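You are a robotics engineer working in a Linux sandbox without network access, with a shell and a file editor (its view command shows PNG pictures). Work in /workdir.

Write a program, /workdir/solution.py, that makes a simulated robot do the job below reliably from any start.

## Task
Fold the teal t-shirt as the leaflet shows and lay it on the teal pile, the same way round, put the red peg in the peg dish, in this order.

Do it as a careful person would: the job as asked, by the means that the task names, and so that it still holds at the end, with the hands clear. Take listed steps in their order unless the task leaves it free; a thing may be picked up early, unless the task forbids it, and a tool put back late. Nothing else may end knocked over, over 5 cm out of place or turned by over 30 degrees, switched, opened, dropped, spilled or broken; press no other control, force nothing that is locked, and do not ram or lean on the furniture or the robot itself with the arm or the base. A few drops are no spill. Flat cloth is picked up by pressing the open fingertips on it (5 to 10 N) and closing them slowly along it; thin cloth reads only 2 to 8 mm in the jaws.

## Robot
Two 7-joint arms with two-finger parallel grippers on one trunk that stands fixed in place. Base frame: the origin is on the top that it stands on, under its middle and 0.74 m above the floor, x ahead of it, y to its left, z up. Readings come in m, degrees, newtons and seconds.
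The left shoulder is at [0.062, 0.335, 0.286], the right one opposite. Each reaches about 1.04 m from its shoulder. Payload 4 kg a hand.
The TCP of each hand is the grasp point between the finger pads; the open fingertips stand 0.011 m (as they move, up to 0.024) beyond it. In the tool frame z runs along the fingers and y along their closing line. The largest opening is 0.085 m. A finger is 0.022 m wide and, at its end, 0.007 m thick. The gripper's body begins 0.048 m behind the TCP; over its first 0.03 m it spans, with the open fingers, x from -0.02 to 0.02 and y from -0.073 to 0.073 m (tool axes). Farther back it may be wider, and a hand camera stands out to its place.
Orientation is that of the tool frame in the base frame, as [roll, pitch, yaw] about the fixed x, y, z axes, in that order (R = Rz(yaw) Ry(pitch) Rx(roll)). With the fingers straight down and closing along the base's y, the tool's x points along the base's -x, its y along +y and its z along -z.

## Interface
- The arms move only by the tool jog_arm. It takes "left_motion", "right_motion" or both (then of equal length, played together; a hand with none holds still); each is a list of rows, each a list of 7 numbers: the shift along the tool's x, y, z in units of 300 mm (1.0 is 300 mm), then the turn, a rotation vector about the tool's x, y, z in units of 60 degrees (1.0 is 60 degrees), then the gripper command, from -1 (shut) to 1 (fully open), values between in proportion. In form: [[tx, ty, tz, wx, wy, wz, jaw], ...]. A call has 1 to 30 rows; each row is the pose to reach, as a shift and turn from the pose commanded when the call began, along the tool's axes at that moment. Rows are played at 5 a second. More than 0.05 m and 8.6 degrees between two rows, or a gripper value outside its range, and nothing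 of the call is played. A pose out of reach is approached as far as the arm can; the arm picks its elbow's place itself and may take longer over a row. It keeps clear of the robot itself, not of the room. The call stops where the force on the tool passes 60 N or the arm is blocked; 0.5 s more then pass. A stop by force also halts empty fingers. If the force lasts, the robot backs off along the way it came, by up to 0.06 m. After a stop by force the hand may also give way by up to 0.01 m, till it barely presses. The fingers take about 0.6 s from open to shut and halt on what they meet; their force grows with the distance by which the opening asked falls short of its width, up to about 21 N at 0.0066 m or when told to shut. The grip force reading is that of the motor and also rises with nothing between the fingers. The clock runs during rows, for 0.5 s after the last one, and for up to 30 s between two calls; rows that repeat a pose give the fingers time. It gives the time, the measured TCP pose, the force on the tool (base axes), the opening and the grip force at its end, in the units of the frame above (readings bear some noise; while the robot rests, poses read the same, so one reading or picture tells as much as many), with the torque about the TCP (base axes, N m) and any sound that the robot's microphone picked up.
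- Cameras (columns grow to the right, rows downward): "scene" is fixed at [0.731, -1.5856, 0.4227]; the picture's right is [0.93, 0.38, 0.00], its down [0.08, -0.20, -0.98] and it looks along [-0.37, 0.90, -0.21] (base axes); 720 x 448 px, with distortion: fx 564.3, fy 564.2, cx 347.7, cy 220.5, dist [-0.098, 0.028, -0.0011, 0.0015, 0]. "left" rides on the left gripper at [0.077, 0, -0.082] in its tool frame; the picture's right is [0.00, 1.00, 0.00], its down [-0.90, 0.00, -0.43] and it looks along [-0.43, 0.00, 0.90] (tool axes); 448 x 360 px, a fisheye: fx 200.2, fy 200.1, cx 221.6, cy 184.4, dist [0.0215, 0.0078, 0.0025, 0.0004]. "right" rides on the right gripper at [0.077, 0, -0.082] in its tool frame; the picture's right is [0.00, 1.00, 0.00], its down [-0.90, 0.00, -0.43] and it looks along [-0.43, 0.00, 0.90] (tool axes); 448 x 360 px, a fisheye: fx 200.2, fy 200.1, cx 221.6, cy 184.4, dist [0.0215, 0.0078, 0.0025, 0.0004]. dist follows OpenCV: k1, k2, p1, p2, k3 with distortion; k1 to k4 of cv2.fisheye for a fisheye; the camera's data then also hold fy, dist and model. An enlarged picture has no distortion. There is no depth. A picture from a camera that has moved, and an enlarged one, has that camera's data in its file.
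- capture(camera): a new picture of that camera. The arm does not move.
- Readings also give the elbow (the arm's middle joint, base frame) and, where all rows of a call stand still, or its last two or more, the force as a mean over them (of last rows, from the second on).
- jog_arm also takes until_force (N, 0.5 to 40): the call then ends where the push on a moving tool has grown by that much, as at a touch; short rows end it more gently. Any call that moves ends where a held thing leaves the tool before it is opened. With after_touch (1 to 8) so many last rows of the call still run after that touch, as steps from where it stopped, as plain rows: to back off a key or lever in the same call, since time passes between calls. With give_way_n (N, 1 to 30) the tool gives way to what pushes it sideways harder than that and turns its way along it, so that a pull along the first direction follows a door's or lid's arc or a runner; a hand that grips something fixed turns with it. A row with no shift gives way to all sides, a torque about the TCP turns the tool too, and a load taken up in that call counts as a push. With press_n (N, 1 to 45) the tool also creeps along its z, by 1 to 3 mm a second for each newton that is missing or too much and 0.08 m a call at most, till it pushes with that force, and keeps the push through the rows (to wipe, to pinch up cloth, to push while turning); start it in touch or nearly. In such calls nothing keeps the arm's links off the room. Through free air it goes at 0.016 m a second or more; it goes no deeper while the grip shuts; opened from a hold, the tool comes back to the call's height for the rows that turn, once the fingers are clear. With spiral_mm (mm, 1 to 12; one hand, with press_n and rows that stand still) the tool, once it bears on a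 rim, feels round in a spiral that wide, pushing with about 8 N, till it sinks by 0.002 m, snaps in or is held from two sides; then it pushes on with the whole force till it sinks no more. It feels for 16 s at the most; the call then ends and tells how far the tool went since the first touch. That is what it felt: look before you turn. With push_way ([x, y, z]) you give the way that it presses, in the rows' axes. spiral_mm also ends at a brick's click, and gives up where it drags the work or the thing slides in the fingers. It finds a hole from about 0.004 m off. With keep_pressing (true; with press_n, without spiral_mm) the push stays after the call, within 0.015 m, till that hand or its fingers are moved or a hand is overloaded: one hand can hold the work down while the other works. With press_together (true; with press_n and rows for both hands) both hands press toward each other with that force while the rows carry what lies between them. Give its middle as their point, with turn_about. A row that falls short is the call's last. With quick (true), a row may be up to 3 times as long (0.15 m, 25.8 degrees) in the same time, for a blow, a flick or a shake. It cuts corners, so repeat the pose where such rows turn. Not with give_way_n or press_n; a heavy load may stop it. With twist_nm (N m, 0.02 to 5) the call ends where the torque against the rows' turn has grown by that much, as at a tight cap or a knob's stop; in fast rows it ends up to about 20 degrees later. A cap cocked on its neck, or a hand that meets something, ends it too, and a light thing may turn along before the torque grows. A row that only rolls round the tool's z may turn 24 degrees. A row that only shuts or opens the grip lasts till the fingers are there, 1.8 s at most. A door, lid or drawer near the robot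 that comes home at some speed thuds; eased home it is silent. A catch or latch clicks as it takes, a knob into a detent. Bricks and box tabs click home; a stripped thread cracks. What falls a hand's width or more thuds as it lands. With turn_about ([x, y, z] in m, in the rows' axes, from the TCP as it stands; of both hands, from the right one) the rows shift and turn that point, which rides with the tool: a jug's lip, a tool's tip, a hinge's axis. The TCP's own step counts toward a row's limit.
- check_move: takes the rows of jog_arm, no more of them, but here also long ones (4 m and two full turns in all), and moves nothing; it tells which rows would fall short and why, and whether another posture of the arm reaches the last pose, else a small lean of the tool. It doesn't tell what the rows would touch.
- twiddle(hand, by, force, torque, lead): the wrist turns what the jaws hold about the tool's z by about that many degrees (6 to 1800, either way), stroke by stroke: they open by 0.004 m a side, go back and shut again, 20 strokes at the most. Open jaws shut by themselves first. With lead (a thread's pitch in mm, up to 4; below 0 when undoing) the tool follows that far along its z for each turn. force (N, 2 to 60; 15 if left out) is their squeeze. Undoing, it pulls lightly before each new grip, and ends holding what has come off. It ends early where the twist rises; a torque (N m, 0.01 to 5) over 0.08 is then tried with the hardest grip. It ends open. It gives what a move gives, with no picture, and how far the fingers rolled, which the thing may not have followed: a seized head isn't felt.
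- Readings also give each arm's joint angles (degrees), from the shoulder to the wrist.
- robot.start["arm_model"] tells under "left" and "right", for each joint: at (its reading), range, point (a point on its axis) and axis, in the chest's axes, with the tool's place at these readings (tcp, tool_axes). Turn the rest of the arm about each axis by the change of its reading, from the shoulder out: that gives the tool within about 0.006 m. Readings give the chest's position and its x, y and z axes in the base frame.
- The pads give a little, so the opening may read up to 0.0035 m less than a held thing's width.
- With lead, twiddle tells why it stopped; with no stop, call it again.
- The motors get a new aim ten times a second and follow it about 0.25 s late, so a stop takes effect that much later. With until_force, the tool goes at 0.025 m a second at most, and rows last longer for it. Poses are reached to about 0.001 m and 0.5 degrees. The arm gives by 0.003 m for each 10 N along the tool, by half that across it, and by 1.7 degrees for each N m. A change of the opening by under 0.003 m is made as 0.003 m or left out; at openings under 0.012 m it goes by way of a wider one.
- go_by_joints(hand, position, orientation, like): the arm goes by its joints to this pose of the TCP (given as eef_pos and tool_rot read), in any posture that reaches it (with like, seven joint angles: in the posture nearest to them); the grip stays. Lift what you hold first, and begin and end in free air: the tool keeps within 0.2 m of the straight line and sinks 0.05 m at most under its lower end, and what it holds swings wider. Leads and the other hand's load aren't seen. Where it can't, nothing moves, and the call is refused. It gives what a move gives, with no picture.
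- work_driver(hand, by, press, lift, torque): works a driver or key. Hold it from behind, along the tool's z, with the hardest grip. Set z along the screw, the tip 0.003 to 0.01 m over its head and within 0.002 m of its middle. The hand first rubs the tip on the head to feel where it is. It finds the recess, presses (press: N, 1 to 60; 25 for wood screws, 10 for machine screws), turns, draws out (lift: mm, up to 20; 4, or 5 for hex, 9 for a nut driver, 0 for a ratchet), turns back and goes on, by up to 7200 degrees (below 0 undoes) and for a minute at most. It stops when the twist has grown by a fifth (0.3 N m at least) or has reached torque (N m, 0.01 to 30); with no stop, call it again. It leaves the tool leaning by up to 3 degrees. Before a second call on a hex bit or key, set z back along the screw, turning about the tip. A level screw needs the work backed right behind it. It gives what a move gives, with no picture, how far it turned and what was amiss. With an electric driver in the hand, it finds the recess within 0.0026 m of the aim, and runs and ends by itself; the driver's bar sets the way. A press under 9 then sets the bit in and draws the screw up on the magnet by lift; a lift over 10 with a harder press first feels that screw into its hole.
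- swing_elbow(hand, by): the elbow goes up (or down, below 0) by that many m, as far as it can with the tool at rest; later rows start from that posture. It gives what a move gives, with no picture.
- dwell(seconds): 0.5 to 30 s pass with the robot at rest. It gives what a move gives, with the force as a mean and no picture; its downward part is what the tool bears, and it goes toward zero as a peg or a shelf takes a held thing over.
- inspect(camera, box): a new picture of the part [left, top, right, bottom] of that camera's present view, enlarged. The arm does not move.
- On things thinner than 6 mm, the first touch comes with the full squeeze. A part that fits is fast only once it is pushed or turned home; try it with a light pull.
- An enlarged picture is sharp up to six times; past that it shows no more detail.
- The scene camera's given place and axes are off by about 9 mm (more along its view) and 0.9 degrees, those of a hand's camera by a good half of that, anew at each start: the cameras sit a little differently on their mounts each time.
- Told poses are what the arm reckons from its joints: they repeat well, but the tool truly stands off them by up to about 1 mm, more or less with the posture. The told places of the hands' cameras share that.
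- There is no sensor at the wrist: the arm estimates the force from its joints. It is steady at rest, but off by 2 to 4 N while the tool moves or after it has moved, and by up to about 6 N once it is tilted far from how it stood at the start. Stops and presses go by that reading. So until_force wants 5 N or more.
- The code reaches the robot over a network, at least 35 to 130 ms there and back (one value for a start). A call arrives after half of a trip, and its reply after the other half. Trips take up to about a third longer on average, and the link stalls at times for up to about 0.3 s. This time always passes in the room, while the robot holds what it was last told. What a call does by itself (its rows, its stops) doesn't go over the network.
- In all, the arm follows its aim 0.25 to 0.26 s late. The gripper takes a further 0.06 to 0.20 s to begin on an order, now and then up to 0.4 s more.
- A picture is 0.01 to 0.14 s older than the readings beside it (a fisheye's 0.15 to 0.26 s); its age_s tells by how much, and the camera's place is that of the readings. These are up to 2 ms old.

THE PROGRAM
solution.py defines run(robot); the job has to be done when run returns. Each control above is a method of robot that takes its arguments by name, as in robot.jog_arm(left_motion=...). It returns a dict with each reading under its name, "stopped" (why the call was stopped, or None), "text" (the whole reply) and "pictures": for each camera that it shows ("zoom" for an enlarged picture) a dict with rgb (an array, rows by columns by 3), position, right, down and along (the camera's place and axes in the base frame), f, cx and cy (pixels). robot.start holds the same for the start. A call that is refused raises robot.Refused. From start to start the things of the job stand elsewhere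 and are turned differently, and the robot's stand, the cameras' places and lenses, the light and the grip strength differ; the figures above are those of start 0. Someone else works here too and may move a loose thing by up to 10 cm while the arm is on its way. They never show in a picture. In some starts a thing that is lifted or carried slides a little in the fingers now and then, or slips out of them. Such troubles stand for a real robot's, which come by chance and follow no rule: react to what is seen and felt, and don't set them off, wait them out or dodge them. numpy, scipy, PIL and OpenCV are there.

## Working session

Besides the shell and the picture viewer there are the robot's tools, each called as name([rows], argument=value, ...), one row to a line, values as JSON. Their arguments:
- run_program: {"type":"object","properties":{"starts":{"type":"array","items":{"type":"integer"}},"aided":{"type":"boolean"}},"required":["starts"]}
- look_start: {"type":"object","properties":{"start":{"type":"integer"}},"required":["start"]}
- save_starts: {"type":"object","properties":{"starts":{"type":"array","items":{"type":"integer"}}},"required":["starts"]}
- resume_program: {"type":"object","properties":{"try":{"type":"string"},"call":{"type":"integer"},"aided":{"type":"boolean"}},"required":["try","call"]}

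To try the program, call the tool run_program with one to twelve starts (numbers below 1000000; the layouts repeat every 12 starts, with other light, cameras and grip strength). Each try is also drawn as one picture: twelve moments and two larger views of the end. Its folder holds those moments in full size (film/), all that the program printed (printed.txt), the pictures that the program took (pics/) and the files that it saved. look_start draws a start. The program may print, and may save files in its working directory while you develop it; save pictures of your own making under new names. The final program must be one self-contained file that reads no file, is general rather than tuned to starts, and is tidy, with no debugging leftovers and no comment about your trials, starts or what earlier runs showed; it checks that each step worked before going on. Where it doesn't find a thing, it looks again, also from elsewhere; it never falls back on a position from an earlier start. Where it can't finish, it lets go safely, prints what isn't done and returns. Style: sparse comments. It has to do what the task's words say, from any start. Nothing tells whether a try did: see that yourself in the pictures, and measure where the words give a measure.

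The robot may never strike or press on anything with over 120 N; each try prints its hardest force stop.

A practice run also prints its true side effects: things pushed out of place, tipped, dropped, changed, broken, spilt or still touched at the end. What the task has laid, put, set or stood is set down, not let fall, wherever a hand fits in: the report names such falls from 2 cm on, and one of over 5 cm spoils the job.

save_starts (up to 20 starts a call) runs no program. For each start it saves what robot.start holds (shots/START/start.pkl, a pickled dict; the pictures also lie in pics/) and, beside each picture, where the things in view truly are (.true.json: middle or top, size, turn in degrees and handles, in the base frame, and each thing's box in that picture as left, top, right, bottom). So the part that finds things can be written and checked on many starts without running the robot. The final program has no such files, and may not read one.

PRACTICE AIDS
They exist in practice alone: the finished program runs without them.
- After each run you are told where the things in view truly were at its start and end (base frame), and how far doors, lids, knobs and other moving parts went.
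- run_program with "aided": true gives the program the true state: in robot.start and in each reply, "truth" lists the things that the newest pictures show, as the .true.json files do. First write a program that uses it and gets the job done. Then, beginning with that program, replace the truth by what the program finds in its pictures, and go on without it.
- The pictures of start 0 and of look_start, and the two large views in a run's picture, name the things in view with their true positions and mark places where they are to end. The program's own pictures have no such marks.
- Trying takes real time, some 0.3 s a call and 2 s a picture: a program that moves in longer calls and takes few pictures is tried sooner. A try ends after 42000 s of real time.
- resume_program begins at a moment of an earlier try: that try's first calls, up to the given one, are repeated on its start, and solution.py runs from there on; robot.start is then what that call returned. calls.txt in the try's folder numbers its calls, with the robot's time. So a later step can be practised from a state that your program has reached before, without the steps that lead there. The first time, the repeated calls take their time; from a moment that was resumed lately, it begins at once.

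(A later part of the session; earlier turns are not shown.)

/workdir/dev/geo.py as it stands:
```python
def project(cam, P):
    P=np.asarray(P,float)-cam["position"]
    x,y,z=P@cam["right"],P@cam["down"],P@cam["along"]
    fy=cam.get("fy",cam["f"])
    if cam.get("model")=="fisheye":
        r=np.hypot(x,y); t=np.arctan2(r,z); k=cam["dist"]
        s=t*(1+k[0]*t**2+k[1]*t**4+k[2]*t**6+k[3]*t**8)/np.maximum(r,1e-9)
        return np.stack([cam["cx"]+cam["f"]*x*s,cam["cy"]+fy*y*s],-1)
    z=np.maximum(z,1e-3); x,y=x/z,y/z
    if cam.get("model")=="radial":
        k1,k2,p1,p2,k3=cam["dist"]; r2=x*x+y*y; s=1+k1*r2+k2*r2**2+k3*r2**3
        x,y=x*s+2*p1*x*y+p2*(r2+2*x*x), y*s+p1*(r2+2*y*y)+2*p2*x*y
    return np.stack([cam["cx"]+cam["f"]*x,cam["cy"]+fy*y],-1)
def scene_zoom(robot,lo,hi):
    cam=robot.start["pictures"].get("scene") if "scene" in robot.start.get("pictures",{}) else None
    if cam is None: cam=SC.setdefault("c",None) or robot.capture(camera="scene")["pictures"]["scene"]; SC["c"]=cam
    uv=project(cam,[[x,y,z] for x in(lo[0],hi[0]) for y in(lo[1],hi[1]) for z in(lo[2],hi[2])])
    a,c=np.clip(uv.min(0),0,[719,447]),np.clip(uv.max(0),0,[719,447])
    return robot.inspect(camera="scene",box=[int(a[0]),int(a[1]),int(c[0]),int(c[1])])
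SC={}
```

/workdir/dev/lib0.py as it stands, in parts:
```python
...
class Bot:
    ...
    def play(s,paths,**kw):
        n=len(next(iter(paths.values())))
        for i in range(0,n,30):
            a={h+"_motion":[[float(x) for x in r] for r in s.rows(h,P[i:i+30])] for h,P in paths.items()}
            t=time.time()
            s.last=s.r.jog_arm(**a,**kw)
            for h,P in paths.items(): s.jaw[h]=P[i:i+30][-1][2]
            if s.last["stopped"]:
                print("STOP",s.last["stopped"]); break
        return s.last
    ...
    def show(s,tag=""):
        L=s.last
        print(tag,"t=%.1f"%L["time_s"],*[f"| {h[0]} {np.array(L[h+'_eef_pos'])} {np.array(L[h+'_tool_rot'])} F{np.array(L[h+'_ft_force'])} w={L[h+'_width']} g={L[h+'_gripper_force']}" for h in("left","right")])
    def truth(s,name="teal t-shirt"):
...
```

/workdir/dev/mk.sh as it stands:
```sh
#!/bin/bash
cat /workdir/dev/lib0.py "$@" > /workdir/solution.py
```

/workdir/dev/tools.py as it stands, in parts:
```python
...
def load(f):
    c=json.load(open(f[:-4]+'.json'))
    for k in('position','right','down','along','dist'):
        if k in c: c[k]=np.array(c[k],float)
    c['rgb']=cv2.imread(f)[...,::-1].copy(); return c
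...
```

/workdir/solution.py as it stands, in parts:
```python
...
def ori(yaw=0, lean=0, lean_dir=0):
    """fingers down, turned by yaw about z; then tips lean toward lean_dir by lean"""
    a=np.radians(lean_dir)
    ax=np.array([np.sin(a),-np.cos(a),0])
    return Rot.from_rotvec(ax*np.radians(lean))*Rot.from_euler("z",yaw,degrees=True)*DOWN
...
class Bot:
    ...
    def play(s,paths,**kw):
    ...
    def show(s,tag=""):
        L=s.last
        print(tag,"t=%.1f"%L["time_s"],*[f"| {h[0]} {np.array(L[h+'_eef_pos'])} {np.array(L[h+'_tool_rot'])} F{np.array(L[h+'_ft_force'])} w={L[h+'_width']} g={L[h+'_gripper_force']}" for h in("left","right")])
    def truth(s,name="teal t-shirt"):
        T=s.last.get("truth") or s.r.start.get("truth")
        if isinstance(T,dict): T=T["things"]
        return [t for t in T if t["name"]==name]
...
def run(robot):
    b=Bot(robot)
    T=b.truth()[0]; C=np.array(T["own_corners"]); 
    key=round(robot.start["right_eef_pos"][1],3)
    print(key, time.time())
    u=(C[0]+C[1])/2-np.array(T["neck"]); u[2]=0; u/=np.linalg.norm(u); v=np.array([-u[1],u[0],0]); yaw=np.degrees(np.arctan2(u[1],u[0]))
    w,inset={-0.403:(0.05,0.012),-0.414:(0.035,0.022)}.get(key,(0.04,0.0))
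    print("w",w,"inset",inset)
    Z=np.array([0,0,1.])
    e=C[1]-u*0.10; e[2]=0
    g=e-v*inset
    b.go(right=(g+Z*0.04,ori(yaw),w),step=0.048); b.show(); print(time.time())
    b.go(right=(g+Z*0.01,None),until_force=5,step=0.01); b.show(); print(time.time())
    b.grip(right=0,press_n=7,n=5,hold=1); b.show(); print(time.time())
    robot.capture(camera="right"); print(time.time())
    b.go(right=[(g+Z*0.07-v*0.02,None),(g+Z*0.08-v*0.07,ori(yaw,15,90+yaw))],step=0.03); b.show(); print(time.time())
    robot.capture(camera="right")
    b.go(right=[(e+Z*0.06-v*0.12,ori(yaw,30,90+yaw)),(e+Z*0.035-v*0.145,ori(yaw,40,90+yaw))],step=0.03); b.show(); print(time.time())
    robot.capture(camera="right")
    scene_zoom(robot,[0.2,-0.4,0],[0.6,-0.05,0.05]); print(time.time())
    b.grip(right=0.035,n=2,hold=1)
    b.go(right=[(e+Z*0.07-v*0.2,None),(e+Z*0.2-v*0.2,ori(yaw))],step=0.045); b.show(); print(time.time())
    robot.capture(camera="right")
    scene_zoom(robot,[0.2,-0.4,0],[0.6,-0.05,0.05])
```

View /workdir/pics/z.png

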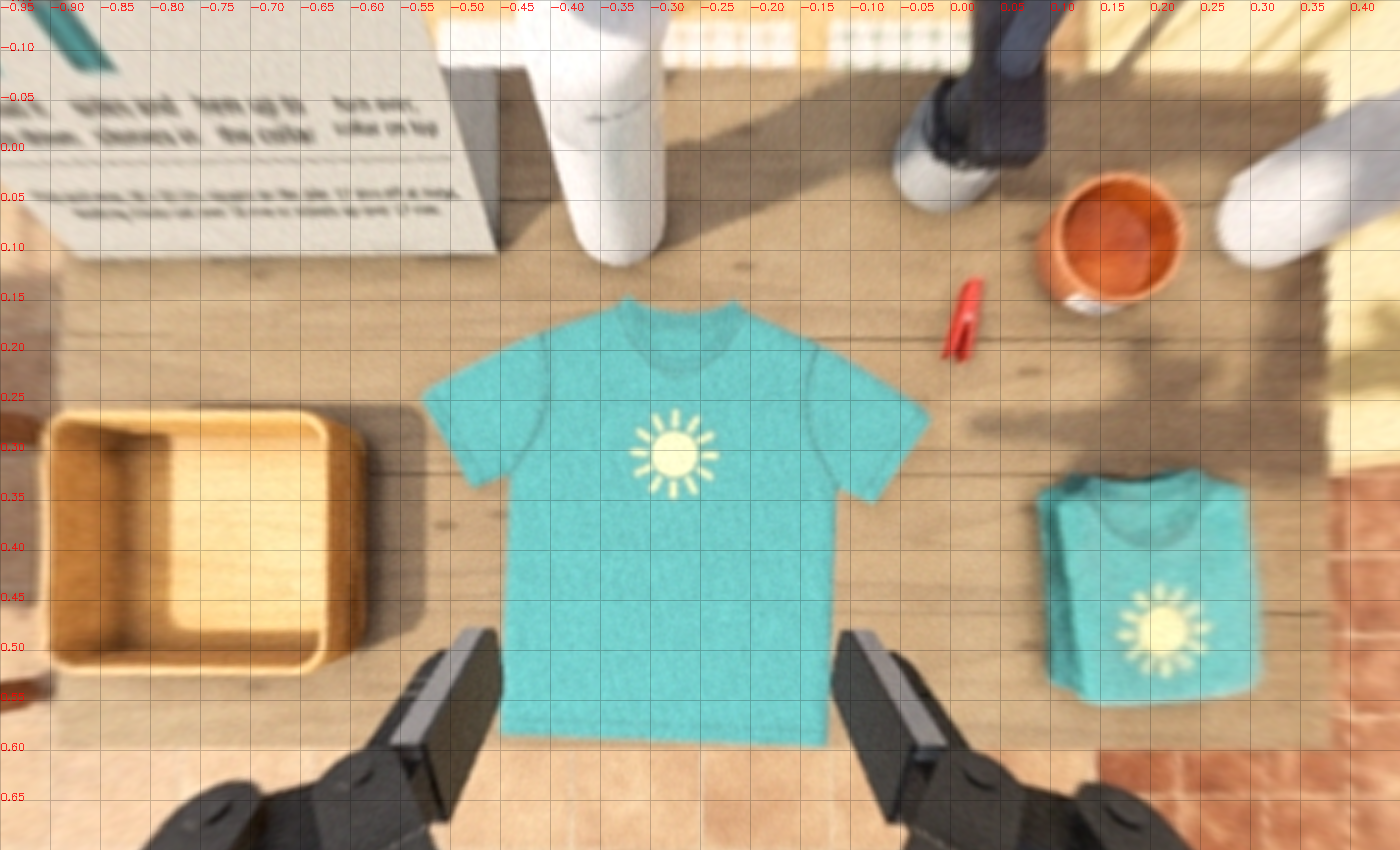

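```bash
cd /workdir; cat > dev/kin.py <<'E'
import numpy as np
SH={'left':np.array([0.062,0.335,0.286]),'right':np.array([0.062,-0.335,0.286])}
A,B,T=0.4208,0.3143,0.31
def segd(p,q,r,s):
    t=np.linspace(0,1,12)[:,None]; a=p+(q-p)*t; d=s-r
    k=np.clip((a-r)@d/(d@d),0,1)[:,None]
    return np.linalg.norm(a-r-k*d,axis=1).min()
def arm(h,p,R,swivel=0):
    z=R.apply([0,0,1]); W=p-z*T; S=SH[h]; d=np.linalg.norm(W-S); e=(W-S)/d
    dd=np.clip(d,0.243,0.734); a=(A*A-B*B+dd*dd)/(2*dd); r=np.sqrt(max(A*A-a*a,0))
    up=np.array([0,0,1.])-e*e[2]; up/=np.linalg.norm(up); sd=np.cross(e,up)
    E=S+e*a+r*(up*np.cos(np.radians(swivel))+sd*np.sin(np.radians(swivel)))
    f=(W-E)/np.linalg.norm(W-E); q6=np.degrees(np.arccos(f@z))
    x=R.apply([1,0,0]); y=R.apply([0,1,0])
    caps=[(S*[1,1,0],S,0.048,'base'),(S,E,0.055,'upper'),(E,W,0.045,'fore'),(W,p-z*0.09,0.045,'wrist'),(p-z*0.07-y*0.04,p-z*0.07+y*0.04,0.025,'body'),(p-z*0.05,p+z*0.015,0.013,'fing'),(p-z*0.11+x*0.04,p-z*0.085+x*0.08,0.02,'cam')]
    return dict(d=d,q6=q6,caps=caps,W=W,E=E)
def check(poses,tag=''):
    M={h:arm(h,np.array(v[0],float),v[1]) for h,v in poses.items()}
    s=tag
    for h,m in M.items():
        own=min(segd(c[0],c[1],m['caps'][0][0],m['caps'][0][1])-c[2]-0.048 for c in m['caps'][3:])
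        low=min(min(c[0][2],c[1][2])-c[2] for c in (m['caps'][3],m['caps'][4],m['caps'][6]))
        s+=f" | {h[0]} p{np.round(poses[h][0],3)} d={m['d']:.3f}{'!' if not 0.25<m['d']<0.725 else ''} q6={m['q6']:.0f}{'!' if m['q6']>114 else ''} own={own:.2f} low={low:.3f}"
    if len(M)==2:
        c=min((segd(a[0],a[1],b[0],b[1])-a[2]-b[2],a[3],b[3]) for a in M['left']['caps'] for b in M['right']['caps'])
        s+=f" | gap {c[0]:.3f} {c[1]}-{c[2]}{' !!' if c[0]<0.02 else ''}"
    print(s)
E
cat > dev/lib1.py <<'E'
Z=np.array([0,0,1.])
def tip(w): return 0.024-0.057+np.sqrt(0.057**2-(w/2-0.006)**2)
def unit(a): a=np.array(a,float); return a/np.linalg.norm(a)
def ang(a): return np.degrees(np.arctan2(a[1],a[0]))
def rz(d): return Rot.from_euler("z",d,degrees=True)
def lean(R,d,deg):
    """tips lean toward horizontal direction d"""
    return Rot.from_rotvec(np.cross(unit(d),Z)*np.radians(deg))*R
def at(t,R,w=0.0):
    """pose with the fingertips at t"""
    return (np.array(t,float)-R.apply([0,0,tip(w)]),R,w)
def frame(b):
    T=b.truth()[0]; C=np.array(T["own_corners"]); N=np.array(T["neck"]); N[2]=0
    u=(C[0]+C[1])/2-N; u[2]=0; u=unit(u); return N,u,np.cross(Z,u)
def edge_drop(R):
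    return 0.011*abs(R.apply([1,0,0])[2])
def pinch(b,G,press=7,base=0.003,approach=True):
    """G: hand -> (point, R, w, shift while closing[, end R])"""
    if approach:
        b.go(**{h:[at(g[0]+Z*(base+0.03),g[1],g[2])] for h,g in G.items()},step=0.048,turn=8.4)
    b.go(**{h:[at(g[0]+Z*(base+0.006+edge_drop(g[1])),g[1],g[2]),at(g[0]+Z*(base-0.001+edge_drop(g[1])),g[1],g[2])] for h,g in G.items()},step=0.015)
    b.show("down")
    n=int(np.ceil(max(g[2] for g in G.values())/0.004))
    P={}
    for h,g in G.items():
        P[h]=[]
        for i in range(n+2):
            t=min(1,(i+1)/n); R=g[1]
            if len(g)>4: R=R*Rot.from_rotvec((R.inv()*g[4]).as_rotvec()*t)
            P[h].append(at(g[0]+g[3]*t+Z*(base-0.003+edge_drop(R)),R,g[2]*(1-t)))
    b.play(P,**({"press_n":press} if press else {})); b.show("shut")
STARTS={0:(0.5525,-0.4526),1:(0.5148,-0.4035),2:(0.5148,-0.4431),3:(0.4609,-0.48),4:(0.464,-0.5935),5:(0.4527,-0.4945),6:(0.4871,-0.3086),7:(0.438,-0.3941),8:(0.4603,-0.4141),9:(0.4677,-0.4002),10:(0.4885,-0.474),11:(0.4245,-0.4613)}
def which(robot):
    p=robot.start["right_eef_pos"]; return min(STARTS,key=lambda k:np.hypot(STARTS[k][0]-p[0],STARTS[k][1]-p[1]))
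def zoom(robot,lo=(0.12,-0.55,0),hi=(0.6,-0.03,0.1)): return scene_zoom(robot,lo,hi)
def survey(b,robot,y=-0.28):
    b.go(right=([0.42,y,0.36],ori(0,-25.5,0),0.085),step=0.048,turn=8.4)
    robot.capture(camera="right"); zoom(robot,hi=(0.6,-0.03,0.03))
E
cat > dev/e3.py <<'E'
def crease_grasp(b,robot,w,yaw0=0,press=7):
    N,u,v=frame(b); R=ori(ang(u)+yaw0)
    gl=N+u*0.07+v*0.09; gr=N+u*0.385+v*0.09
    pinch(b,{"left":(gl,R,w,0*u),"right":(gr,R,w,0*u)},press=press)
    return N,u,v,R,gl,gr
def under(b,robot,w,press):
    N,u,v,R,gl,gr=crease_grasp(b,robot,w,press=press)
    def go(pts,**k): b.go(left=[at(gl+v*a+Z*z,R) for a,z in pts],right=[at(gr+v*a+Z*z,R) for a,z in pts],**k); b.show(); zoom(robot,hi=(0.6,-0.03,0.2))
    go([(0,0.03),(-0.03,0.11),(-0.10,0.17)],step=0.03)
    go([(-0.06,0.13),(0.0,0.07)],step=0.025)
    go([(0.05,0.012)],step=0.025)
    b.go(left=[at(gl+v*0.055+Z*0.012,R,0.035),at(gl+v*0.055+Z*0.06,R,0.035),at([0.3,0.15,0.2],R,0.085)],right=[at(gr+v*0.055+Z*0.012,R,0.035),at(gr+v*0.055+Z*0.06,R,0.035),([0.42,-0.28,0.3],R,0.085)],step=0.045)
    survey(b,robot)
def whole(b,robot,facedown):
    N,u,v,R,gl,gr=crease_grasp(b,robot,0.04,yaw0=90*0)
    half=np.linalg.norm(gl-gr)/2; c0=(gl+gr)/2; a0=ang(u)
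    def P(c,a,t=0):
        d=rz(a).apply([1,0,0]); n=np.cross(Z,d); RR=lean(ori(a),n,t)
        return at(np.array(c)-d*half,RR),at(np.array(c)+d*half,RR)
    def go(L,**k):
        Q=[P(*x) for x in L]; b.go(left=[q[0] for q in Q],right=[q[1] for q in Q],**k); b.show(); zoom(robot,hi=(0.6,-0.03,0.35))
    return P,go,c0,a0
def edge_fold(b,robot,h,e,v,flap,w,inset,tilt0,tilt1,tiltend,perp=False,yaw=0,press=7):
    """e: edge point, v: outward"""
    R=ori(ang(v)-90+(90 if perp else 0)+yaw)
    if perp:
        g=e-v*0.012; pinch(b,{h:(g,R,w,0*v)},press=press); s=g; r=flap-0.02
    else:
        g=e-v*(inset+w/2)
        pinch(b,{h:(g,lean(R,-v,tilt0),w,-v*w/2,lean(R,-v,tilt1))},press=press,base=0.003 if tilt0==0 else 0.002); s=g-v*w/2; r=flap-inset-w
    robot.capture(camera=h)
    f=e-v*flap; W=[]
    for a in np.radians([25,50,75,100,125,150]):
        t=tilt1+(-tiltend-tilt1)*a/np.pi
        W.append(at(f+v*r*np.cos(a)+Z*(0.004+r*np.sin(a)*0.9),lean(R,-v,t)))
    Re=lean(R,v,tiltend); end=f-v*(r-0.006)+Z*0.014
    W.append(at(end,Re))
    b.go(**{h:W},step=0.035,turn=8.4); b.show("over"); robot.capture(camera=h)
    b.go(**{h:[at(end-v*0.004+Z*0.004,Re,0.014),at(end-v*0.015+Z*0.01,Re,0.02),at(end-v*0.03+Z*0.02,Re,0.02),at(end-v*0.05+Z*0.09,lean(R,v,tiltend*0.5),0.03)]},step=0.03,turn=8.4); b.show("off")
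    robot.capture(camera=h); zoom(robot,hi=(0.6,-0.1,0.03))
def seq(b,robot,order,**k):
    N,u,v=frame(b)
    b.go(left=([0.4,0.2,0.3],None),step=0.048)
    for o in order:
        if o=="s": edge_fold(b,robot,"right",N+u*0.115+v*0.24,v,0.15,**{**k,"tiltend":min(k["tiltend"],0)})
        else: edge_fold(b,robot,"right",N+u*0.395+v*0.1665,v,0.0765,**k)
    survey(b,robot)
def run(robot):
    b=Bot(robot); k=which(robot); print("variant",k); t0=time.time()
    if k==0: under(b,robot,0.045,7)
    if k==2: under(b,robot,0.028,0)
    if k==1: seq(b,robot,"h",w=0.03,inset=0.004,tilt0=0,tilt1=0,tiltend=45)
    if k==3: seq(b,robot,"h",w=0.02,inset=0.004,tilt0=0,tilt1=0,tiltend=45)
    if k==4: seq(b,robot,"h",w=0.032,inset=-0.004,tilt0=-6,tilt1=-20,tiltend=45,press=0)
    if k==5: seq(b,robot,"h",w=0.03,inset=0,tilt0=0,tilt1=0,tiltend=0,perp=True)
    if k==6: seq(b,robot,"h",w=0.024,inset=0.0,tilt0=-3,tilt1=-10,tiltend=45,press=0)
    if k==7: seq(b,robot,"h",w=0.045,inset=0.002,tilt0=0,tilt1=0,tiltend=45,press=0)
    if k in(8,9):
        N,u,v=frame(b); R=ori(ang(u)); w=0.03 if k==8 else 0.022; ins=0.004
        E={"left":(N+u*0.11+v*0.243,0.153),"right":(N+u*0.40+v*0.1665,0.0765)}
        pinch(b,{h:(e-v*(ins+w/2),R,w,-v*w/2) for h,(e,f) in E.items()},press=7 if k==8 else 0)
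        def P(h,a,z=0,back=0,ww=0):
            e,f=E[h]; r=f-ins-w; a=np.radians(a)
            return at(e-v*(f+back)+v*r*np.cos(a)+Z*(0.004+z+r*np.sin(a)*0.9),R,ww)
        b.go(**{h:[P(h,a) for a in(20,40,60,80,100)] for h in E},step=0.035); b.show(); zoom(robot,hi=(0.6,-0.1,0.15))
        b.go(**{h:[P(h,a) for a in(120,140,160)]+[P(h,180,0.01,-0.005)] for h in E},step=0.035); b.show(); zoom(robot,hi=(0.6,-0.1,0.05))
        b.go(**{h:[P(h,180,0.012,0,0.014),P(h,180,0.02,0.012,0.02),P(h,180,0.04,0.025,0.02),P(h,180,0.1,0.025,0.03)] for h in E},step=0.03); b.show()
        b.go(left=([0.3,0.15,0.2],None,0.085),right=([0.42,-0.28,0.3],None,0.085),step=0.048)
        survey(b,robot)
    if k in(10,11):
        N,u,v=frame(b); R=ori(ang(u)+90); w=0.035; ins=0.004
        sp=0.135 if k==10 else 0.10
        gl=N+u*(0.434-ins-w/2)+v*sp; gr=gl-v*2*sp
        Rl=lean(R,-v,15)
        b.go(left=([0.5,0,0.15],Rl),right=([0.5,-0.42,0.15],R),step=0.048,turn=8.4)
        pinch(b,{"left":(gl,Rl,w,-u*w/2),"right":(gr,R,w,-u*w/2)})
        def P(c,a,t):
            d=rz(a).apply([1,0,0]); n=np.cross(Z,d)
            return at(np.array(c)+n*sp,lean(lean(ori(a+90),-n,15),d,t)),at(np.array(c)-n*sp,lean(ori(a+90),d,t))
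        def go(L,**k):
            Q=[P(*x) for x in L]; b.go(left=[q[0] for q in Q],right=[q[1] for q in Q],**k); b.show(); zoom(robot,hi=(0.6,-0.03,0.4))
        a0=ang(u); y=(gl+gr)[1]/2
        go([([0.53,y,0.06],a0,0),([0.45,y+0.01,0.25],a0,15),([0.45,-0.25,0.44],0,30)],step=0.04)
        go([([0.58,-0.25,0.44],0,45),([0.58,-0.25,0.38],0,45),([0.42,-0.25,0.21],0,20)],step=0.04)
        go([([0.32,-0.25,0.10],0,-10)],step=0.04)
    print("real",time.time()-t0)
E
cat > dev/dry.py <<'E'
import sys,pickle,json,numpy as np
sys.path.insert(0,'/workdir/dev'); import kin
from scipy.spatial.transform import Rotation as Rot
class Fake:
    class Refused(Exception): pass
    def __init__(s,k,every=4):
        s.start=pickle.load(open(f'/workdir/shots/{k}/start.pkl','rb')); s.every=every
        s.start['truth']=json.load(open(f'/workdir/shots/{k}/pics/000_scene.true.json'))['things']
        s.st={a:b for a,b in s.start.items() if a!='pictures'}; s.t=0
    def jog_arm(s,left_motion=None,right_motion=None,**kw):
        M={h:m for h,m in(('left',left_motion),('right',right_motion)) if m}
        P0={h:(np.array(s.st[h+'_eef_pos']),Rot.from_euler('xyz',s.st[h+'_tool_rot'],degrees=True)) for h in('left','right')}
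        n=len(next(iter(M.values()))); assert 1<=n<=30; cur=dict(P0)
        for i in range(n):
            for h,m in M.items():
                r=np.array(m[i]); p,R=P0[h]; q=(p+R.apply(r[:3]*0.3),R*Rot.from_rotvec(r[3:6]*60,degrees=True))
                if np.linalg.norm(q[0]-cur[h][0])>0.05 or np.degrees((cur[h][1].inv()*q[1]).magnitude())>8.6: print("REFUSED row",i)
                cur[h]=q
            if i==n-1 or (i%s.every==s.every-1): kin.check(cur,f'  {i:2d}')
        s.st=dict(s.st)
        for h in M:
            s.st[h+'_eef_pos']=list(cur[h][0]); s.st[h+'_tool_rot']=list(cur[h][1].as_euler('xyz',degrees=True)); s.st[h+'_width']=max(0.005,(M[h][-1][6]+1)/2*0.085)
        s.t+=n*0.2+0.6; s.st['time_s']=s.t; return s.st
    def capture(s,camera): return {'pictures':s.start['pictures']}
    def inspect(s,**k): return {}
    def __getattr__(s,n): return lambda **k: s.st
if __name__=='__main__':
    import warnings; warnings.simplefilter('ignore')
    G={}; exec(open('/workdir/solution.py').read(),G); G['Bot'].show=lambda s,tag='':None
    for k in sys.argv[1:]:
        f=Fake(int(k),8); G['run'](f); print('sim time',f.t)
E
dev/mk.sh dev/geo.py dev/lib1.py dev/e3.py; python3 dev/dry.py 0 1 8 10 | cut -c1-200
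```

```text
variant 0
   7 | l p[ 0.303 -0.148  0.111] d=0.556 q6=55 own=0.43 low=0.156 | r p[ 0.555 -0.267  0.092] d=0.511 q6=48 own=0.35 low=0.137 | gap 0.094 fore-upper
   9 | l p[ 0.242 -0.19   0.055] d=0.561 q6=50 own=0.45 low=0.100 | r p[ 0.556 -0.22   0.055] d=0.513 q6=44 own=0.36 low=0.100 | gap 0.040 fore-upper
   2 | l p[ 0.242 -0.19   0.024] d=0.557 q6=46 own=0.45 low=0.069 | r p[ 0.556 -0.22   0.024] d=0.509 q6=40 own=0.36 low=0.069 | gap 0.048 fore-upper
   7 | l p[ 0.242 -0.19   0.024] d=0.557 q6=46 own=0.45 low=0.069 | r p[ 0.556 -0.22   0.024] d=0.509 q6=40 own=0.36 low=0.069 | gap 0.048 fore-upper
  13 | l p[ 0.242 -0.19   0.024] d=0.557 q6=46 own=0.45 low=0.069 | r p[ 0.556 -0.22   0.024] d=0.509 q6=40 own=0.36 low=0.069 | gap 0.048 fore-upper
   7 | l p[ 0.233 -0.29   0.194] d=0.683 q6=83 own=0.54 low=0.239 | r p[ 0.546 -0.32   0.194] d=0.531 q6=62 own=0.34 low=0.239 | gap -0.042 fore-upper !!
   6 | l p[ 0.242 -0.19   0.094] d=0.568 q6=55 own=0.45 low=0.139 | r p[ 0.556 -0.22   0.094] d=0.520 q6=49 own=0.36 low=0.139 | gap 0.031 fore-upper
   3 | l p[ 0.247 -0.14   0.036] d=0.514 q6=42 own=0.40 low=0.081 | r p[ 0.561 -0.17   0.036] d=0.528 q6=44 own=0.38 low=0.081 | gap 0.073 fore-upper
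   7 | l p[0.28  0.043 0.163] d=0.410 q6=47 own=0.25 low=0.208 | r p[ 0.473 -0.237  0.219] d=0.487 q6=61 own=0.28 low=0.264 | gap 0.225 body-cam
  10 | l p[0.3   0.15  0.211] d=0.382 q6=54 own=0.17 low=0.256 | r p[ 0.42 -0.28  0.3 ] d=0.486 q6=73 own=0.23 low=0.345 | gap 0.333 body-body
   3 | l p[0.3   0.15  0.211] d=0.382 q6=54 own=0.17 low=0.256 | r p[ 0.42 -0.28  0.36] d=0.608 q6=111 own=0.30 low=0.396 | gap 0.348 wrist-body
real 0.029228687286376953
sim time 17.000000000000004
variant 1
   4 | l p[0.4 0.2 0.3] d=0.487 q6=73 own=0.24 low=0.345 | r p[ 0.515 -0.404  0.305] d=0.564 q6=78 own=0.33 low=0.350 | gap 0.486 body-body
   7 | l p[0.4 0.2 0.3] d=0.487 q6=73 own=0.24 low=0.345 | r p[ 0.55  -0.159  0.056] d=0.525 q6=46 own=0.38 low=0.101 | gap 0.282 body-fore
   2 | l p[0.4 0.2 0.3] d=0.487 q6=73 own=0.24 low=0.345 | r p[ 0.55  -0.159  0.025] d=0.521 q6=42 own=0.38 low=0.070 | gap 0.282 body-fore
   7 | l p[0.4 0.2 0.3] d=0.487 q6=73 own=0.24 low=0.345 | r p[ 0.551 -0.174  0.024] d=0.517 q6=41 own=0.37 low=0.069 | gap 0.295 body-fore
   9 | l p[0.4 0.2 0.3] d=0.487 q6=73 own=0.24 low=0.345 | r p[ 0.551 -0.174  0.024] d=0.517 q6=41 own=0.37 low=0.069 | gap 0.295 body-fore
   6 | l p[0.4 0.2 0.3] d=0.487 q6=73 own=0.24 low=0.345 | r p[ 0.552 -0.27   0.031] d=0.517 q6=61 own=0.34 low=0.027 | gap 0.493 body-body
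   5 | l p[0.4 0.2 0.3] d=0.487 q6=73 own=0.24 low=0.345 | r p[ 0.552 -0.312  0.126] d=0.516 q6=57 own=0.34 low=0.150 | gap 0.464 body-body
   5 | l p[0.4 0.2 0.3] d=0.487 q6=73 own=0.24 low=0.345 | r p[ 0.42 -0.28  0.36] d=0.608 q6=111 own=0.30 low=0.396 | gap 0.357 body-body
real 0.019037723541259766
sim time 13.200000000000001
variant 8
   7 | l p[ 0.283 -0.063  0.086] d=0.469 q6=42 own=0.35 low=0.131 | r p[ 0.532 -0.171  0.08 ] d=0.508 q6=46 own=0.35 low=0.125 | gap 0.136 wrist-cam
   8 | l p[ 0.251 -0.065  0.056] d=0.449 q6=36 own=0.33 low=0.101 | r p[ 0.541 -0.141  0.056] d=0.523 q6=45 own=0.38 low=0.101 | gap 0.129 fore-upper
   2 | l p[ 0.251 -0.065  0.025] d=0.445 q6=32 own=0.33 low=0.070 | r p[ 0.541 -0.141  0.025] d=0.519 q6=41 own=0.38 low=0.070 | gap 0.135 fore-upper
   7 | l p[ 0.251 -0.08   0.024] d=0.458 q6=33 own=0.35 low=0.069 | r p[ 0.541 -0.156  0.024] d=0.513 q6=40 own=0.37 low=0.069 | gap 0.127 fore-upper
   9 | l p[ 0.251 -0.08   0.024] d=0.458 q6=33 own=0.35 low=0.069 | r p[ 0.541 -0.156  0.024] d=0.513 q6=40 own=0.37 low=0.069 | gap 0.127 fore-upper
   7 | l p[ 0.251 -0.178  0.133] d=0.569 q6=59 own=0.44 low=0.178 | r p[ 0.541 -0.191  0.065] d=0.508 q6=44 own=0.36 low=0.110 | gap 0.015 fore-upper !!
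   9 | l p[ 0.251 -0.22   0.133] d=0.607 q6=64 own=0.48 low=0.178 | r p[ 0.541 -0.206  0.065] d=0.504 q6=44 own=0.35 low=0.110 | gap -0.016 wrist-upper !!
   6 | l p[ 0.251 -0.313  0.038] d=0.678 q6=69 own=0.56 low=0.083 | r p[ 0.541 -0.236  0.038] d=0.493 q6=39 own=0.34 low=0.083 | gap -0.014 fore-upper !!
   4 | l p[ 0.251 -0.343  0.127] d=0.720 q6=89 own=0.59 low=0.172 | r p[ 0.541 -0.266  0.127] d=0.507 q6=51 own=0.34 low=0.172 | gap -0.035 fore-upper !!
   7 | l p[0.287 0.016 0.18 ] d=0.441 q6=52 own=0.28 low=0.225 | r p[ 0.453 -0.276  0.253] d=0.483 q6=66 own=0.25 low=0.298 | gap 0.229 body-body
  10 | l p[0.3  0.15 0.2 ] d=0.376 q6=52 own=0.18 low=0.245 | r p[ 0.42 -0.28  0.3 ] d=0.486 q6=73 own=0.23 low=0.345 | gap 0.333 body-body
   3 | l p[0.3  0.15 0.2 ] d=0.376 q6=52 own=0.18 low=0.245 | r p[ 0.42 -0.28  0.36] d=0.608 q6=111 own=0.30 low=0.396 | gap 0.348 wrist-body
real 0.029343366622924805
sim time 16.6
variant 10
   7 | l p[ 0.512 -0.005  0.192] d=0.581 q6=63 own=0.45 low=0.234 | r p[ 0.497 -0.435  0.181] d=0.491 q6=56 own=0.33 low=0.226 | gap 0.311 cam-wrist
  10 | l p[0.5  0.   0.15] d=0.533 q6=50 own=0.43 low=0.192 | r p[ 0.5  -0.42  0.15] d=0.479 q6=51 own=0.33 low=0.195 | gap 0.300 cam-wrist
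   3 | l p[ 0.561 -0.148  0.055] d=0.645 q6=54 own=0.55 low=0.097 | r p[ 0.558 -0.424  0.056] d=0.510 q6=44 own=0.39 low=0.101 | gap 0.156 cam-wrist
   2 | l p[ 0.561 -0.148  0.027] d=0.643 q6=51 own=0.55 low=0.069 | r p[ 0.558 -0.424  0.025] d=0.506 q6=40 own=0.39 low=0.070 | gap 0.156 cam-wrist
   7 | l p[ 0.545 -0.147  0.026] d=0.631 q6=49 own=0.54 low=0.068 | r p[ 0.543 -0.424  0.024] d=0.491 q6=37 own=0.38 low=0.069 | gap 0.156 cam-wrist
  10 | l p[ 0.543 -0.148  0.026] d=0.629 q6=48 own=0.54 low=0.068 | r p[ 0.541 -0.424  0.024] d=0.489 q6=37 own=0.37 low=0.069 | gap 0.156 cam-wrist
   7 | l p[ 0.445 -0.138  0.272] d=0.569 q6=51 own=0.47 low=0.302 | r p[ 0.443 -0.414  0.273] d=0.422 q6=50 own=0.26 low=0.305 | gap 0.156 cam-wrist
  12 | l p[ 0.439 -0.109  0.46 ] d=0.609 q6=67 own=0.49 low=0.473 | r p[ 0.438 -0.385  0.461] d=0.498 q6=66 own=0.30 low=0.476 | gap 0.156 cam-wrist
   7 | l p[ 0.513 -0.109  0.341] d=0.542 q6=40 own=0.45 low=0.347 | r p[ 0.513 -0.385  0.342] d=0.407 q6=33 own=0.31 low=0.349 | gap 0.156 cam-wrist
  11 | l p[ 0.412 -0.109  0.231] d=0.495 q6=37 own=0.40 low=0.256 | r p[ 0.412 -0.385  0.232] d=0.344 q6=35 own=0.22 low=0.259 | gap 0.156 cam-wrist
   4 | l p[ 0.324 -0.109  0.123] d=0.498 q6=46 own=0.40 low=0.157 | r p[ 0.324 -0.385  0.123] d=0.350 q6=46 own=0.17 low=0.160 | gap 0.156 cam-wrist
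real 0.029104232788085938
sim time 16.000000000000004
```

```bash
cd /workdir; python3 - <<'E'
s=open('dev/e3.py').read()
a=s.index('def crease_grasp'); b=s.index('def edge_fold')
s=s[:a]+'''def under(b,robot,w,press):
    N,u,v=frame(b); Rl=lean(ori(ang(u)+180),u,12); Rr=lean(ori(ang(u)),-u,12)
    gr=N+u*0.075+v*0.09; gl=N+u*0.385+v*0.09
    b.go(left=([0.52,-0.05,0.2],ori(90)),right=([0.33,-0.28,0.2],Rr),step=0.048,turn=8.4)
    pinch(b,{"left":(gl,Rl,w,0*u),"right":(gr,Rr,w,0*u)},press=press)
    def go(pts,**k): b.go(left=[at(gl+v*a+Z*z,Rl) for a,z in pts],right=[at(gr+v*a+Z*z,Rr) for a,z in pts],**k); b.show(); zoom(robot,hi=(0.6,-0.03,0.2))
    go([(0,0.03),(-0.01,0.11),(-0.03,0.18)],step=0.03)
    go([(0.01,0.14),(0.06,0.08)],step=0.025)
    go([(0.11,0.012)],step=0.025)
    b.go(left=[at(gl+v*0.115+Z*0.012,Rl,0.035),at(gl+v*0.115+Z*0.08,Rl,0.035),at([0.4,0.2,0.2],Rl,0.085)],right=[at(gr+v*0.115+Z*0.012,Rr,0.035),at(gr+v*0.115+Z*0.08,Rr,0.035),([0.32,-0.28,0.3],Rr,0.085)],step=0.045)
    survey(b,robot)
'''+s[b:]
s=s.replace('''R=ori(ang(u)); w=0.03 if k==8 else 0.022; ins=0.004
        E={"left":(N+u*0.11+v*0.243,0.153),"right":(N+u*0.40+v*0.1665,0.0765)}
        pinch(b,{h:(e-v*(ins+w/2),R,w,-v*w/2)''','''RR={"left":lean(ori(ang(u)+180),u,12),"right":lean(ori(ang(u)),-u,15)}; w=0.03 if k==8 else 0.022; ins=0.004
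        E={"right":(N+u*0.11+v*0.243,0.153),"left":(N+u*0.40+v*0.1665,0.0765)}
        b.go(left=([0.54,-0.03,0.2],ori(90)),right=([0.33,-0.22,0.2],RR["right"]),step=0.048,turn=8.4)
        pinch(b,{h:(e-v*(ins+w/2),RR[h],w,-v*w/2)''')
s=s.replace("r*np.sin(a)*0.9),R,ww)","r*np.sin(a)*0.9),RR[h],ww)").replace('b.go(left=([0.3,0.15,0.2],None,0.085),right=([0.42,-0.28,0.3],None,0.085),step=0.048)','b.go(left=([0.4,0.2,0.2],None,0.085),right=([0.32,-0.28,0.3],None,0.085),step=0.048)')
open('dev/e3.py','w').write(s)
E
dev/mk.sh dev/geo.py dev/lib1.py dev/e3.py; python3 dev/dry.py 0 8 | cut -c1-200; python3 dev/dry.py 2 3 4 5 6 7 9 11| grep -E "variant|!|REF|sim"
```

```text
variant 0
   7 | l p[ 0.526 -0.031  0.238] d=0.647 q6=81 own=0.48 low=0.283 | r p[ 0.391 -0.327  0.212] d=0.441 q6=65 own=0.20 low=0.256 | gap 0.164 cam-body
  10 | l p[ 0.52 -0.05  0.2 ] d=0.639 q6=76 own=0.50 low=0.245 | r p[ 0.33 -0.28  0.2 ] d=0.400 q6=64 own=0.15 low=0.243 | gap 0.160 cam-body
   7 | l p[ 0.543 -0.173  0.094] d=0.667 q6=63 own=0.57 low=0.137 | r p[ 0.273 -0.215  0.094] d=0.318 q6=38 own=0.13 low=0.137 | gap 0.072 fore-fore
  10 | l p[ 0.551 -0.22   0.054] d=0.698 q6=67 own=0.60 low=0.097 | r p[ 0.252 -0.191  0.054] d=0.298 q6=28 own=0.13 low=0.097 | gap 0.039 fore-fore
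   2 | l p[ 0.551 -0.22   0.025] d=0.695 q6=64 own=0.60 low=0.068 | r p[ 0.252 -0.191  0.025] d=0.292 q6=22 own=0.13 low=0.068 | gap 0.040 fore-fore
   7 | l p[ 0.551 -0.22   0.026] d=0.695 q6=64 own=0.60 low=0.069 | r p[ 0.252 -0.191  0.026] d=0.292 q6=22 own=0.13 low=0.069 | gap 0.040 fore-fore
  13 | l p[ 0.551 -0.22   0.025] d=0.695 q6=63 own=0.60 low=0.068 | r p[ 0.252 -0.191  0.025] d=0.292 q6=22 own=0.13 low=0.068 | gap 0.040 fore-fore
   6 | l p[ 0.548 -0.25   0.203] d=0.749! q6=96 own=0.65 low=0.246 | r p[ 0.249 -0.221  0.203] d=0.351 q6=61 own=0.11 low=0.246 | gap 0.041 fore-wrist
   6 | l p[ 0.557 -0.16   0.103] d=0.662 q6=62 own=0.57 low=0.146 | r p[ 0.258 -0.131  0.103] d=0.348 q6=41 own=0.18 low=0.146 | gap 0.034 fore-fore
   3 | l p[ 0.561 -0.11   0.035] d=0.620 q6=48 own=0.53 low=0.078 | r p[ 0.263 -0.082  0.035] d=0.366 q6=31 own=0.23 low=0.078 | gap 0.040 fore-fore
   7 | l p[0.471 0.064 0.162] d=0.470 q6=42 own=0.37 low=0.205 | r p[ 0.295 -0.19   0.212] d=0.400 q6=64 own=0.16 low=0.255 | gap 0.181 body-body
  11 | l p[0.398 0.2   0.211] d=0.377 q6=42 own=0.25 low=0.254 | r p[ 0.32 -0.28  0.3 ] d=0.455 q6=83 own=0.17 low=0.343 | gap 0.365 body-body
   2 | l p[0.398 0.2   0.211] d=0.377 q6=42 own=0.25 low=0.254 | r p[ 0.42 -0.28  0.36] d=0.608 q6=111 own=0.30 low=0.396 | gap 0.383 body-body
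real 0.031951904296875
sim time 19.8
variant 8
   7 | l p[ 0.54  -0.036  0.234] d=0.658 q6=82 own=0.49 low=0.279 | r p[ 0.366 -0.273  0.219] d=0.437 q6=68 own=0.18 low=0.262 | gap 0.137 cam-body
  10 | l p[ 0.54 -0.03  0.2 ] d=0.642 q6=76 own=0.50 low=0.245 | r p[ 0.33 -0.22  0.2 ] d=0.424 q6=67 own=0.17 low=0.242 | gap 0.140 wrist-fore
   7 | l p[ 0.537 -0.111  0.095] d=0.620 q6=55 own=0.53 low=0.138 | r p[ 0.277 -0.107  0.095] d=0.388 q6=46 own=0.21 low=0.137 | gap 0.020 fore-fore !!
  10 | l p[ 0.536 -0.141  0.056] d=0.632 q6=53 own=0.54 low=0.099 | r p[ 0.257 -0.065  0.055] d=0.392 q6=40 own=0.24 low=0.097 | gap -0.007 fore-fore !!
   2 | l p[ 0.536 -0.141  0.027] d=0.630 q6=50 own=0.54 low=0.070 | r p[ 0.257 -0.065  0.027] d=0.388 q6=35 own=0.24 low=0.069 | gap -0.007 fore-fore !!
   7 | l p[ 0.536 -0.156  0.025] d=0.641 q6=52 own=0.55 low=0.068 | r p[ 0.257 -0.08   0.026] d=0.377 q6=34 own=0.22 low=0.068 | gap -0.009 fore-fore !!
   9 | l p[ 0.536 -0.156  0.025] d=0.641 q6=52 own=0.55 low=0.068 | r p[ 0.257 -0.08   0.026] d=0.377 q6=34 own=0.22 low=0.068 | gap -0.009 fore-fore !!
   7 | l p[ 0.536 -0.191  0.065] d=0.672 q6=62 own=0.58 low=0.108 | r p[ 0.257 -0.178  0.132] d=0.349 q6=50 own=0.14 low=0.174 | gap 0.011 fore-wrist !!
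   9 | l p[ 0.536 -0.206  0.065] d=0.683 q6=65 own=0.59 low=0.108 | r p[ 0.257 -0.22   0.132] d=0.332 q6=49 own=0.11 low=0.174 | gap 0.031 fore-wrist
   6 | l p[ 0.536 -0.236  0.037] d=0.705 q6=69 own=0.61 low=0.080 | r p[ 0.257 -0.313  0.037] d=0.281 q6=25 own=0.07 low=0.079 | gap 0.065 fore-fore
   4 | l p[ 0.536 -0.266  0.127] d=0.742! q6=91 own=0.65 low=0.170 | r p[ 0.257 -0.343  0.126] d=0.309 q6=47 own=0.07 low=0.168 | gap 0.065 fore-fore
   7 | l p[0.437 0.073 0.18 ] d=0.452 q6=44 own=0.34 low=0.223 | r p[ 0.303 -0.297  0.253] d=0.419 q6=76 own=0.13 low=0.295 | gap 0.266 body-body
  10 | l p[0.4 0.2 0.2] d=0.375 q6=40 own=0.25 low=0.243 | r p[ 0.32 -0.28  0.3 ] d=0.464 q6=85 own=0.17 low=0.342 | gap 0.365 body-body
   2 | l p[0.4 0.2 0.2] d=0.375 q6=40 own=0.25 low=0.243 | r p[ 0.42 -0.28  0.36] d=0.608 q6=111 own=0.30 low=0.396 | gap 0.380 wrist-body
real 0.032605648040771484
sim time 19.599999999999998
variant 2
   6 | l p[ 0.526 -0.239  0.203] d=0.734! q6=97 own=0.63 low=0.246 | r p[ 0.226 -0.245  0.203] d=0.330 q6=62 own=0.07 low=0.246 | gap 0.054 fore-fore
sim time 18.6
variant 3
sim time 13.200000000000003
variant 4
sim time 14.200000000000003
variant 5
sim time 14.600000000000001
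variant 6
sim time 12.000000000000004
variant 7
sim time 13.800000000000002
variant 9
   7 | l p[ 0.54  -0.091  0.095] d=0.608 q6=53 own=0.51 low=0.138 | r p[ 0.281 -0.082  0.095] d=0.405 q6=47 own=0.23 low=0.137 | gap 0.017 fore-fore !!
  10 | l p[ 0.54  -0.114  0.056] d=0.614 q6=50 own=0.52 low=0.099 | r p[ 0.263 -0.031  0.056] d=0.418 q6=42 own=0.27 low=0.098 | gap -0.007 fore-fore !!
   2 | l p[ 0.54  -0.114  0.028] d=0.611 q6=47 own=0.52 low=0.071 | r p[ 0.263 -0.031  0.028] d=0.415 q6=38 own=0.27 low=0.070 | gap -0.007 fore-fore !!
   7 | l p[ 0.539 -0.125  0.025] d=0.619 q6=48 own=0.53 low=0.068 | r p[ 0.262 -0.042  0.026] d=0.406 q6=37 own=0.26 low=0.068 | gap -0.008 fore-fore !!
   7 | l p[ 0.538 -0.167  0.072] d=0.654 q6=59 own=0.56 low=0.115 | r p[ 0.26  -0.147  0.139] d=0.368 q6=52 own=0.17 low=0.181 | gap 0.005 fore-fore !!
   4 | l p[ 0.536 -0.251  0.127] d=0.728! q6=85 own=0.63 low=0.170 | r p[ 0.255 -0.321  0.126] d=0.308 q6=47 own=0.07 low=0.168 | gap 0.064 fore-fore
sim time 19.0
variant 11
sim time 16.200000000000003
```

```bash
cd /workdir; cat >> dev/kin.py <<'E'
import pickle
from scipy.spatial.transform import Rotation as Rot
from scipy.optimize import least_squares
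AM=pickle.load(open('/workdir/shots/0/start.pkl','rb'))['arm_model']
def fk(h,q):
    m=AM[h]; R=np.eye(3); t=np.zeros(3); pts=[]
    for a,p,ax,qq in zip(m['at'],m['point'],m['axis'],q):
        p=np.array(p); pts.append(R@p+t+[0,0,0.2858])
        Q=Rot.from_rotvec(np.array(ax)/np.linalg.norm(ax)*np.radians(qq-a)).as_matrix()
        t=t+R@(p-Q@p); R=R@Q
    return R@np.array(m['tcp'])+t+[0,0,0.2858], Rot.from_matrix(R@np.array(m['tool_axes']).T), pts
def ik(h,p,R,swivel,q0=None):
    E=arm(h,np.array(p,float),R,swivel)['E']
    def f(q):
        a,b,pts=fk(h,q); return np.r_[a-p,(b.inv()*R).as_rotvec()*0.3,(pts[3]-E)*0.05]
    best=None
    for q7 in(-120,0,120):
      for s in (-1,1):
        r=least_squares(f,[0,40,s*30,80,0,60,q7],bounds=([-175,0,-175,2,-175,0,-175],[175,126,175,145,175,117,175]))
        if best is None or r.cost<best.cost: best=r
    return best.x.round(0),best.cost,E.round(2)
E
cd dev; python3 -c "
exec(open('lib0.py').read())
import kin
for sw in(-50,-25,0,25,50): print(sw,kin.ik('right',[0.5,-0.25,0.2],ori(0),sw), kin.ik('right',[0.5,-0.25,0.2],ori(90),sw)[0])
for sw in(-50,-25,0,25,50): print(sw,kin.ik('left',[0.3,-0.1,0.2],ori(0),sw))
"
```

```text
-50 (array([  55.,   44.,   78.,   97.,  -44.,   77., -148.]), np.float64(5.149260732004583e-09), array([ 0.24, -0.1 ,  0.58])) [ 55.  44.  78.  97. -44.  77. -58.]
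-25 (array([  43.,   30.,   49.,   97.,  -25.,   64., -166.]), np.float64(9.389985098901322e-10), array([ 0.22, -0.19,  0.65])) [ 43.  30.  49.  97. -25.  64. -77.]
0 (array([ 11.,  25.,   1.,  96.,  -1.,  60., 170.]), np.float64(4.90993944088802e-10), array([ 0.23, -0.3 ,  0.67])) [  11.   25.    1.   96.   -1.   60. -100.]
25 (array([-19.,  32., -45.,  94.,  25.,  64., 147.]), np.float64(4.868422282723837e-09), array([ 0.27, -0.41,  0.65])) [ -19.   32.  -45.   94.   25.   64. -123.]
50 (array([-31.,  46., -74.,  94.,  46.,  76., 129.]), np.float64(1.1871445379458674e-08), array([ 0.31, -0.49,  0.58])) [ -31.   46.  -74.   94.   46.   76. -141.]
-50 (array([ 25.,  48., -69.,  85.,  46.,  78.,  83.]), np.float64(5.5806250291779204e-11), array([0.34, 0.21, 0.57]))
-25 (array([ 37.,  36., -40.,  85.,  24.,  67.,  99.]), np.float64(6.240751653823457e-10), array([0.26, 0.19, 0.63]))
0 (array([ 62.,  30.,   2.,  86.,  -1.,  63., 120.]), np.float64(3.1287570345484016e-09), array([0.16, 0.15, 0.65]))
25 (array([ 87.,  35.,  43.,  88., -25.,  68., 141.]), np.float64(9.335945366230107e-09), array([0.08, 0.09, 0.63]))
50 (array([100.,  46.,  73.,  88., -45.,  79., 157.]), np.float64(1.892844823567875e-08), array([0.02, 0.03, 0.57]))
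```

```bash
cd /workdir; python3 - <<'E'
s=open('dev/e3.py').read()
s=s.replace('''RR={"left":lean(ori(ang(u)+180),u,12),"right":lean(ori(ang(u)),-u,15)}''','''RR={"left":ori(ang(u)),"right":ori(ang(u)+180)}''')
s=s.replace('''E={"right":(N+u*0.11+v*0.243,0.153),"left":(N+u*0.40+v*0.1665,0.0765)}
        b.go(left=([0.54,-0.03,0.2],ori(90)),right=([0.33,-0.22,0.2],RR["right"]),step=0.048,turn=8.4)''','''E={"left":(N+u*0.11+v*0.243,0.153),"right":(N+u*0.40+v*0.1665,0.0765)}
        if k==8: b.go(left=([0.3,0,0.2],None),right=([0.5,-0.25,0.2],ori(90)),step=0.048,turn=8.4)
        else:
            b.go(left=([0.3,0,0.2],None),step=0.048,turn=8.4)
            b.last=robot.go_by_joints(hand="right",position=[0.5,-0.25,0.2],orientation=[180,0,0],like=[-31,46,-74,94,46,76,-51]); print(b.last["text"])''')
s=s.replace('b.go(left=([0.4,0.2,0.2],None,0.085),right=([0.32,-0.28,0.3],None,0.085),step=0.048)\n        survey(b,robot)','b.go(left=([0.3,0.1,0.2],None,0.085),right=([0.4,-0.28,0.36],ori(180,25.5,0),0.085),step=0.048); robot.capture(camera="right"); zoom(robot,hi=(0.6,-0.03,0.03))')
open('dev/e3.py','w').write(s)
s=open('dev/lib0.py').read()
s=s.replace('''*[f"| {h[0]} {np.array(L[h+'_eef_pos'])} {np.array(L[h+'_tool_rot'])} F{np.array(L[h+'_ft_force'])} w={L[h+'_width']} g={L[h+'_gripper_force']}" for h in("left","right")])''','''*[f"| {h[0]} {np.array(L[h+'_eef_pos'])} {np.array(L[h+'_tool_rot'])} F{np.array(L[h+'_ft_force'])} w={L[h+'_width']} g={L[h+'_gripper_force']} el{np.round(L[h+'_elbow'],2)}" for h in("left","right")],"rt=%.0f"%(time.time()-T0),file=LOG,flush=True)''')
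s=s.replace('print("STOP",s.last["stopped"])','print("STOP",s.last["stopped"],file=LOG,flush=True)')
s=s.replace("DOWN = ","T0=time.time(); LOG=open('log.txt','w')\nDOWN = ")
open('dev/lib0.py','w').write(s)
E
dev/mk.sh dev/geo.py dev/lib1.py dev/e3.py; cd dev; python3 dry.py 8 | cut -c1-200
```

```text
variant 8
   7 | l p[ 0.366 -0.014  0.234] d=0.529 q6=67 own=0.35 low=0.279 | r p[ 0.489 -0.295  0.219] d=0.493 q6=62 own=0.32 low=0.264 | gap 0.191 body-body
  10 | l p[0.3 0.  0.2] d=0.468 q6=57 own=0.30 low=0.245 | r p[ 0.5  -0.25  0.2 ] d=0.499 q6=60 own=0.33 low=0.245 | gap 0.203 fore-fore
   7 | l p[ 0.264 -0.047  0.095] d=0.449 q6=41 own=0.32 low=0.140 | r p[ 0.53  -0.171  0.095] d=0.510 q6=48 own=0.40 low=0.140 | gap 0.153 fore-upper
  10 | l p[ 0.251 -0.065  0.056] d=0.449 q6=36 own=0.33 low=0.101 | r p[ 0.541 -0.141  0.056] d=0.523 q6=45 own=0.42 low=0.101 | gap 0.129 fore-upper
   2 | l p[ 0.251 -0.065  0.025] d=0.445 q6=32 own=0.33 low=0.070 | r p[ 0.541 -0.141  0.025] d=0.519 q6=41 own=0.42 low=0.070 | gap 0.135 fore-upper
   7 | l p[ 0.251 -0.08   0.024] d=0.458 q6=33 own=0.35 low=0.069 | r p[ 0.541 -0.156  0.024] d=0.513 q6=40 own=0.42 low=0.069 | gap 0.127 fore-upper
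   9 | l p[ 0.251 -0.08   0.024] d=0.458 q6=33 own=0.35 low=0.069 | r p[ 0.541 -0.156  0.024] d=0.513 q6=40 own=0.42 low=0.069 | gap 0.127 fore-upper
   7 | l p[ 0.251 -0.178  0.133] d=0.569 q6=59 own=0.44 low=0.178 | r p[ 0.541 -0.191  0.065] d=0.508 q6=44 own=0.41 low=0.110 | gap 0.015 fore-upper !!
   9 | l p[ 0.251 -0.22   0.133] d=0.607 q6=64 own=0.48 low=0.178 | r p[ 0.541 -0.206  0.065] d=0.504 q6=44 own=0.40 low=0.110 | gap -0.016 wrist-upper !!
   6 | l p[ 0.251 -0.313  0.038] d=0.678 q6=69 own=0.56 low=0.083 | r p[ 0.541 -0.236  0.038] d=0.493 q6=39 own=0.40 low=0.083 | gap -0.014 fore-upper !!
   4 | l p[ 0.251 -0.343  0.127] d=0.720 q6=89 own=0.59 low=0.172 | r p[ 0.541 -0.266  0.127] d=0.507 q6=51 own=0.39 low=0.172 | gap -0.035 fore-upper !!
   7 | l p[0.29  0.011 0.185] d=0.448 q6=54 own=0.29 low=0.230 | r p[ 0.428 -0.277  0.313] d=0.414 q6=51 own=0.26 low=0.353 | gap 0.203 wrist-body
   9 | l p[0.3 0.1 0.2] d=0.403 q6=53 own=0.22 low=0.245 | r p[ 0.4  -0.28  0.36] d=0.412 q6=55 own=0.25 low=0.396 | gap 0.277 wrist-body
real 0.032491207122802734
sim time 18.2
```

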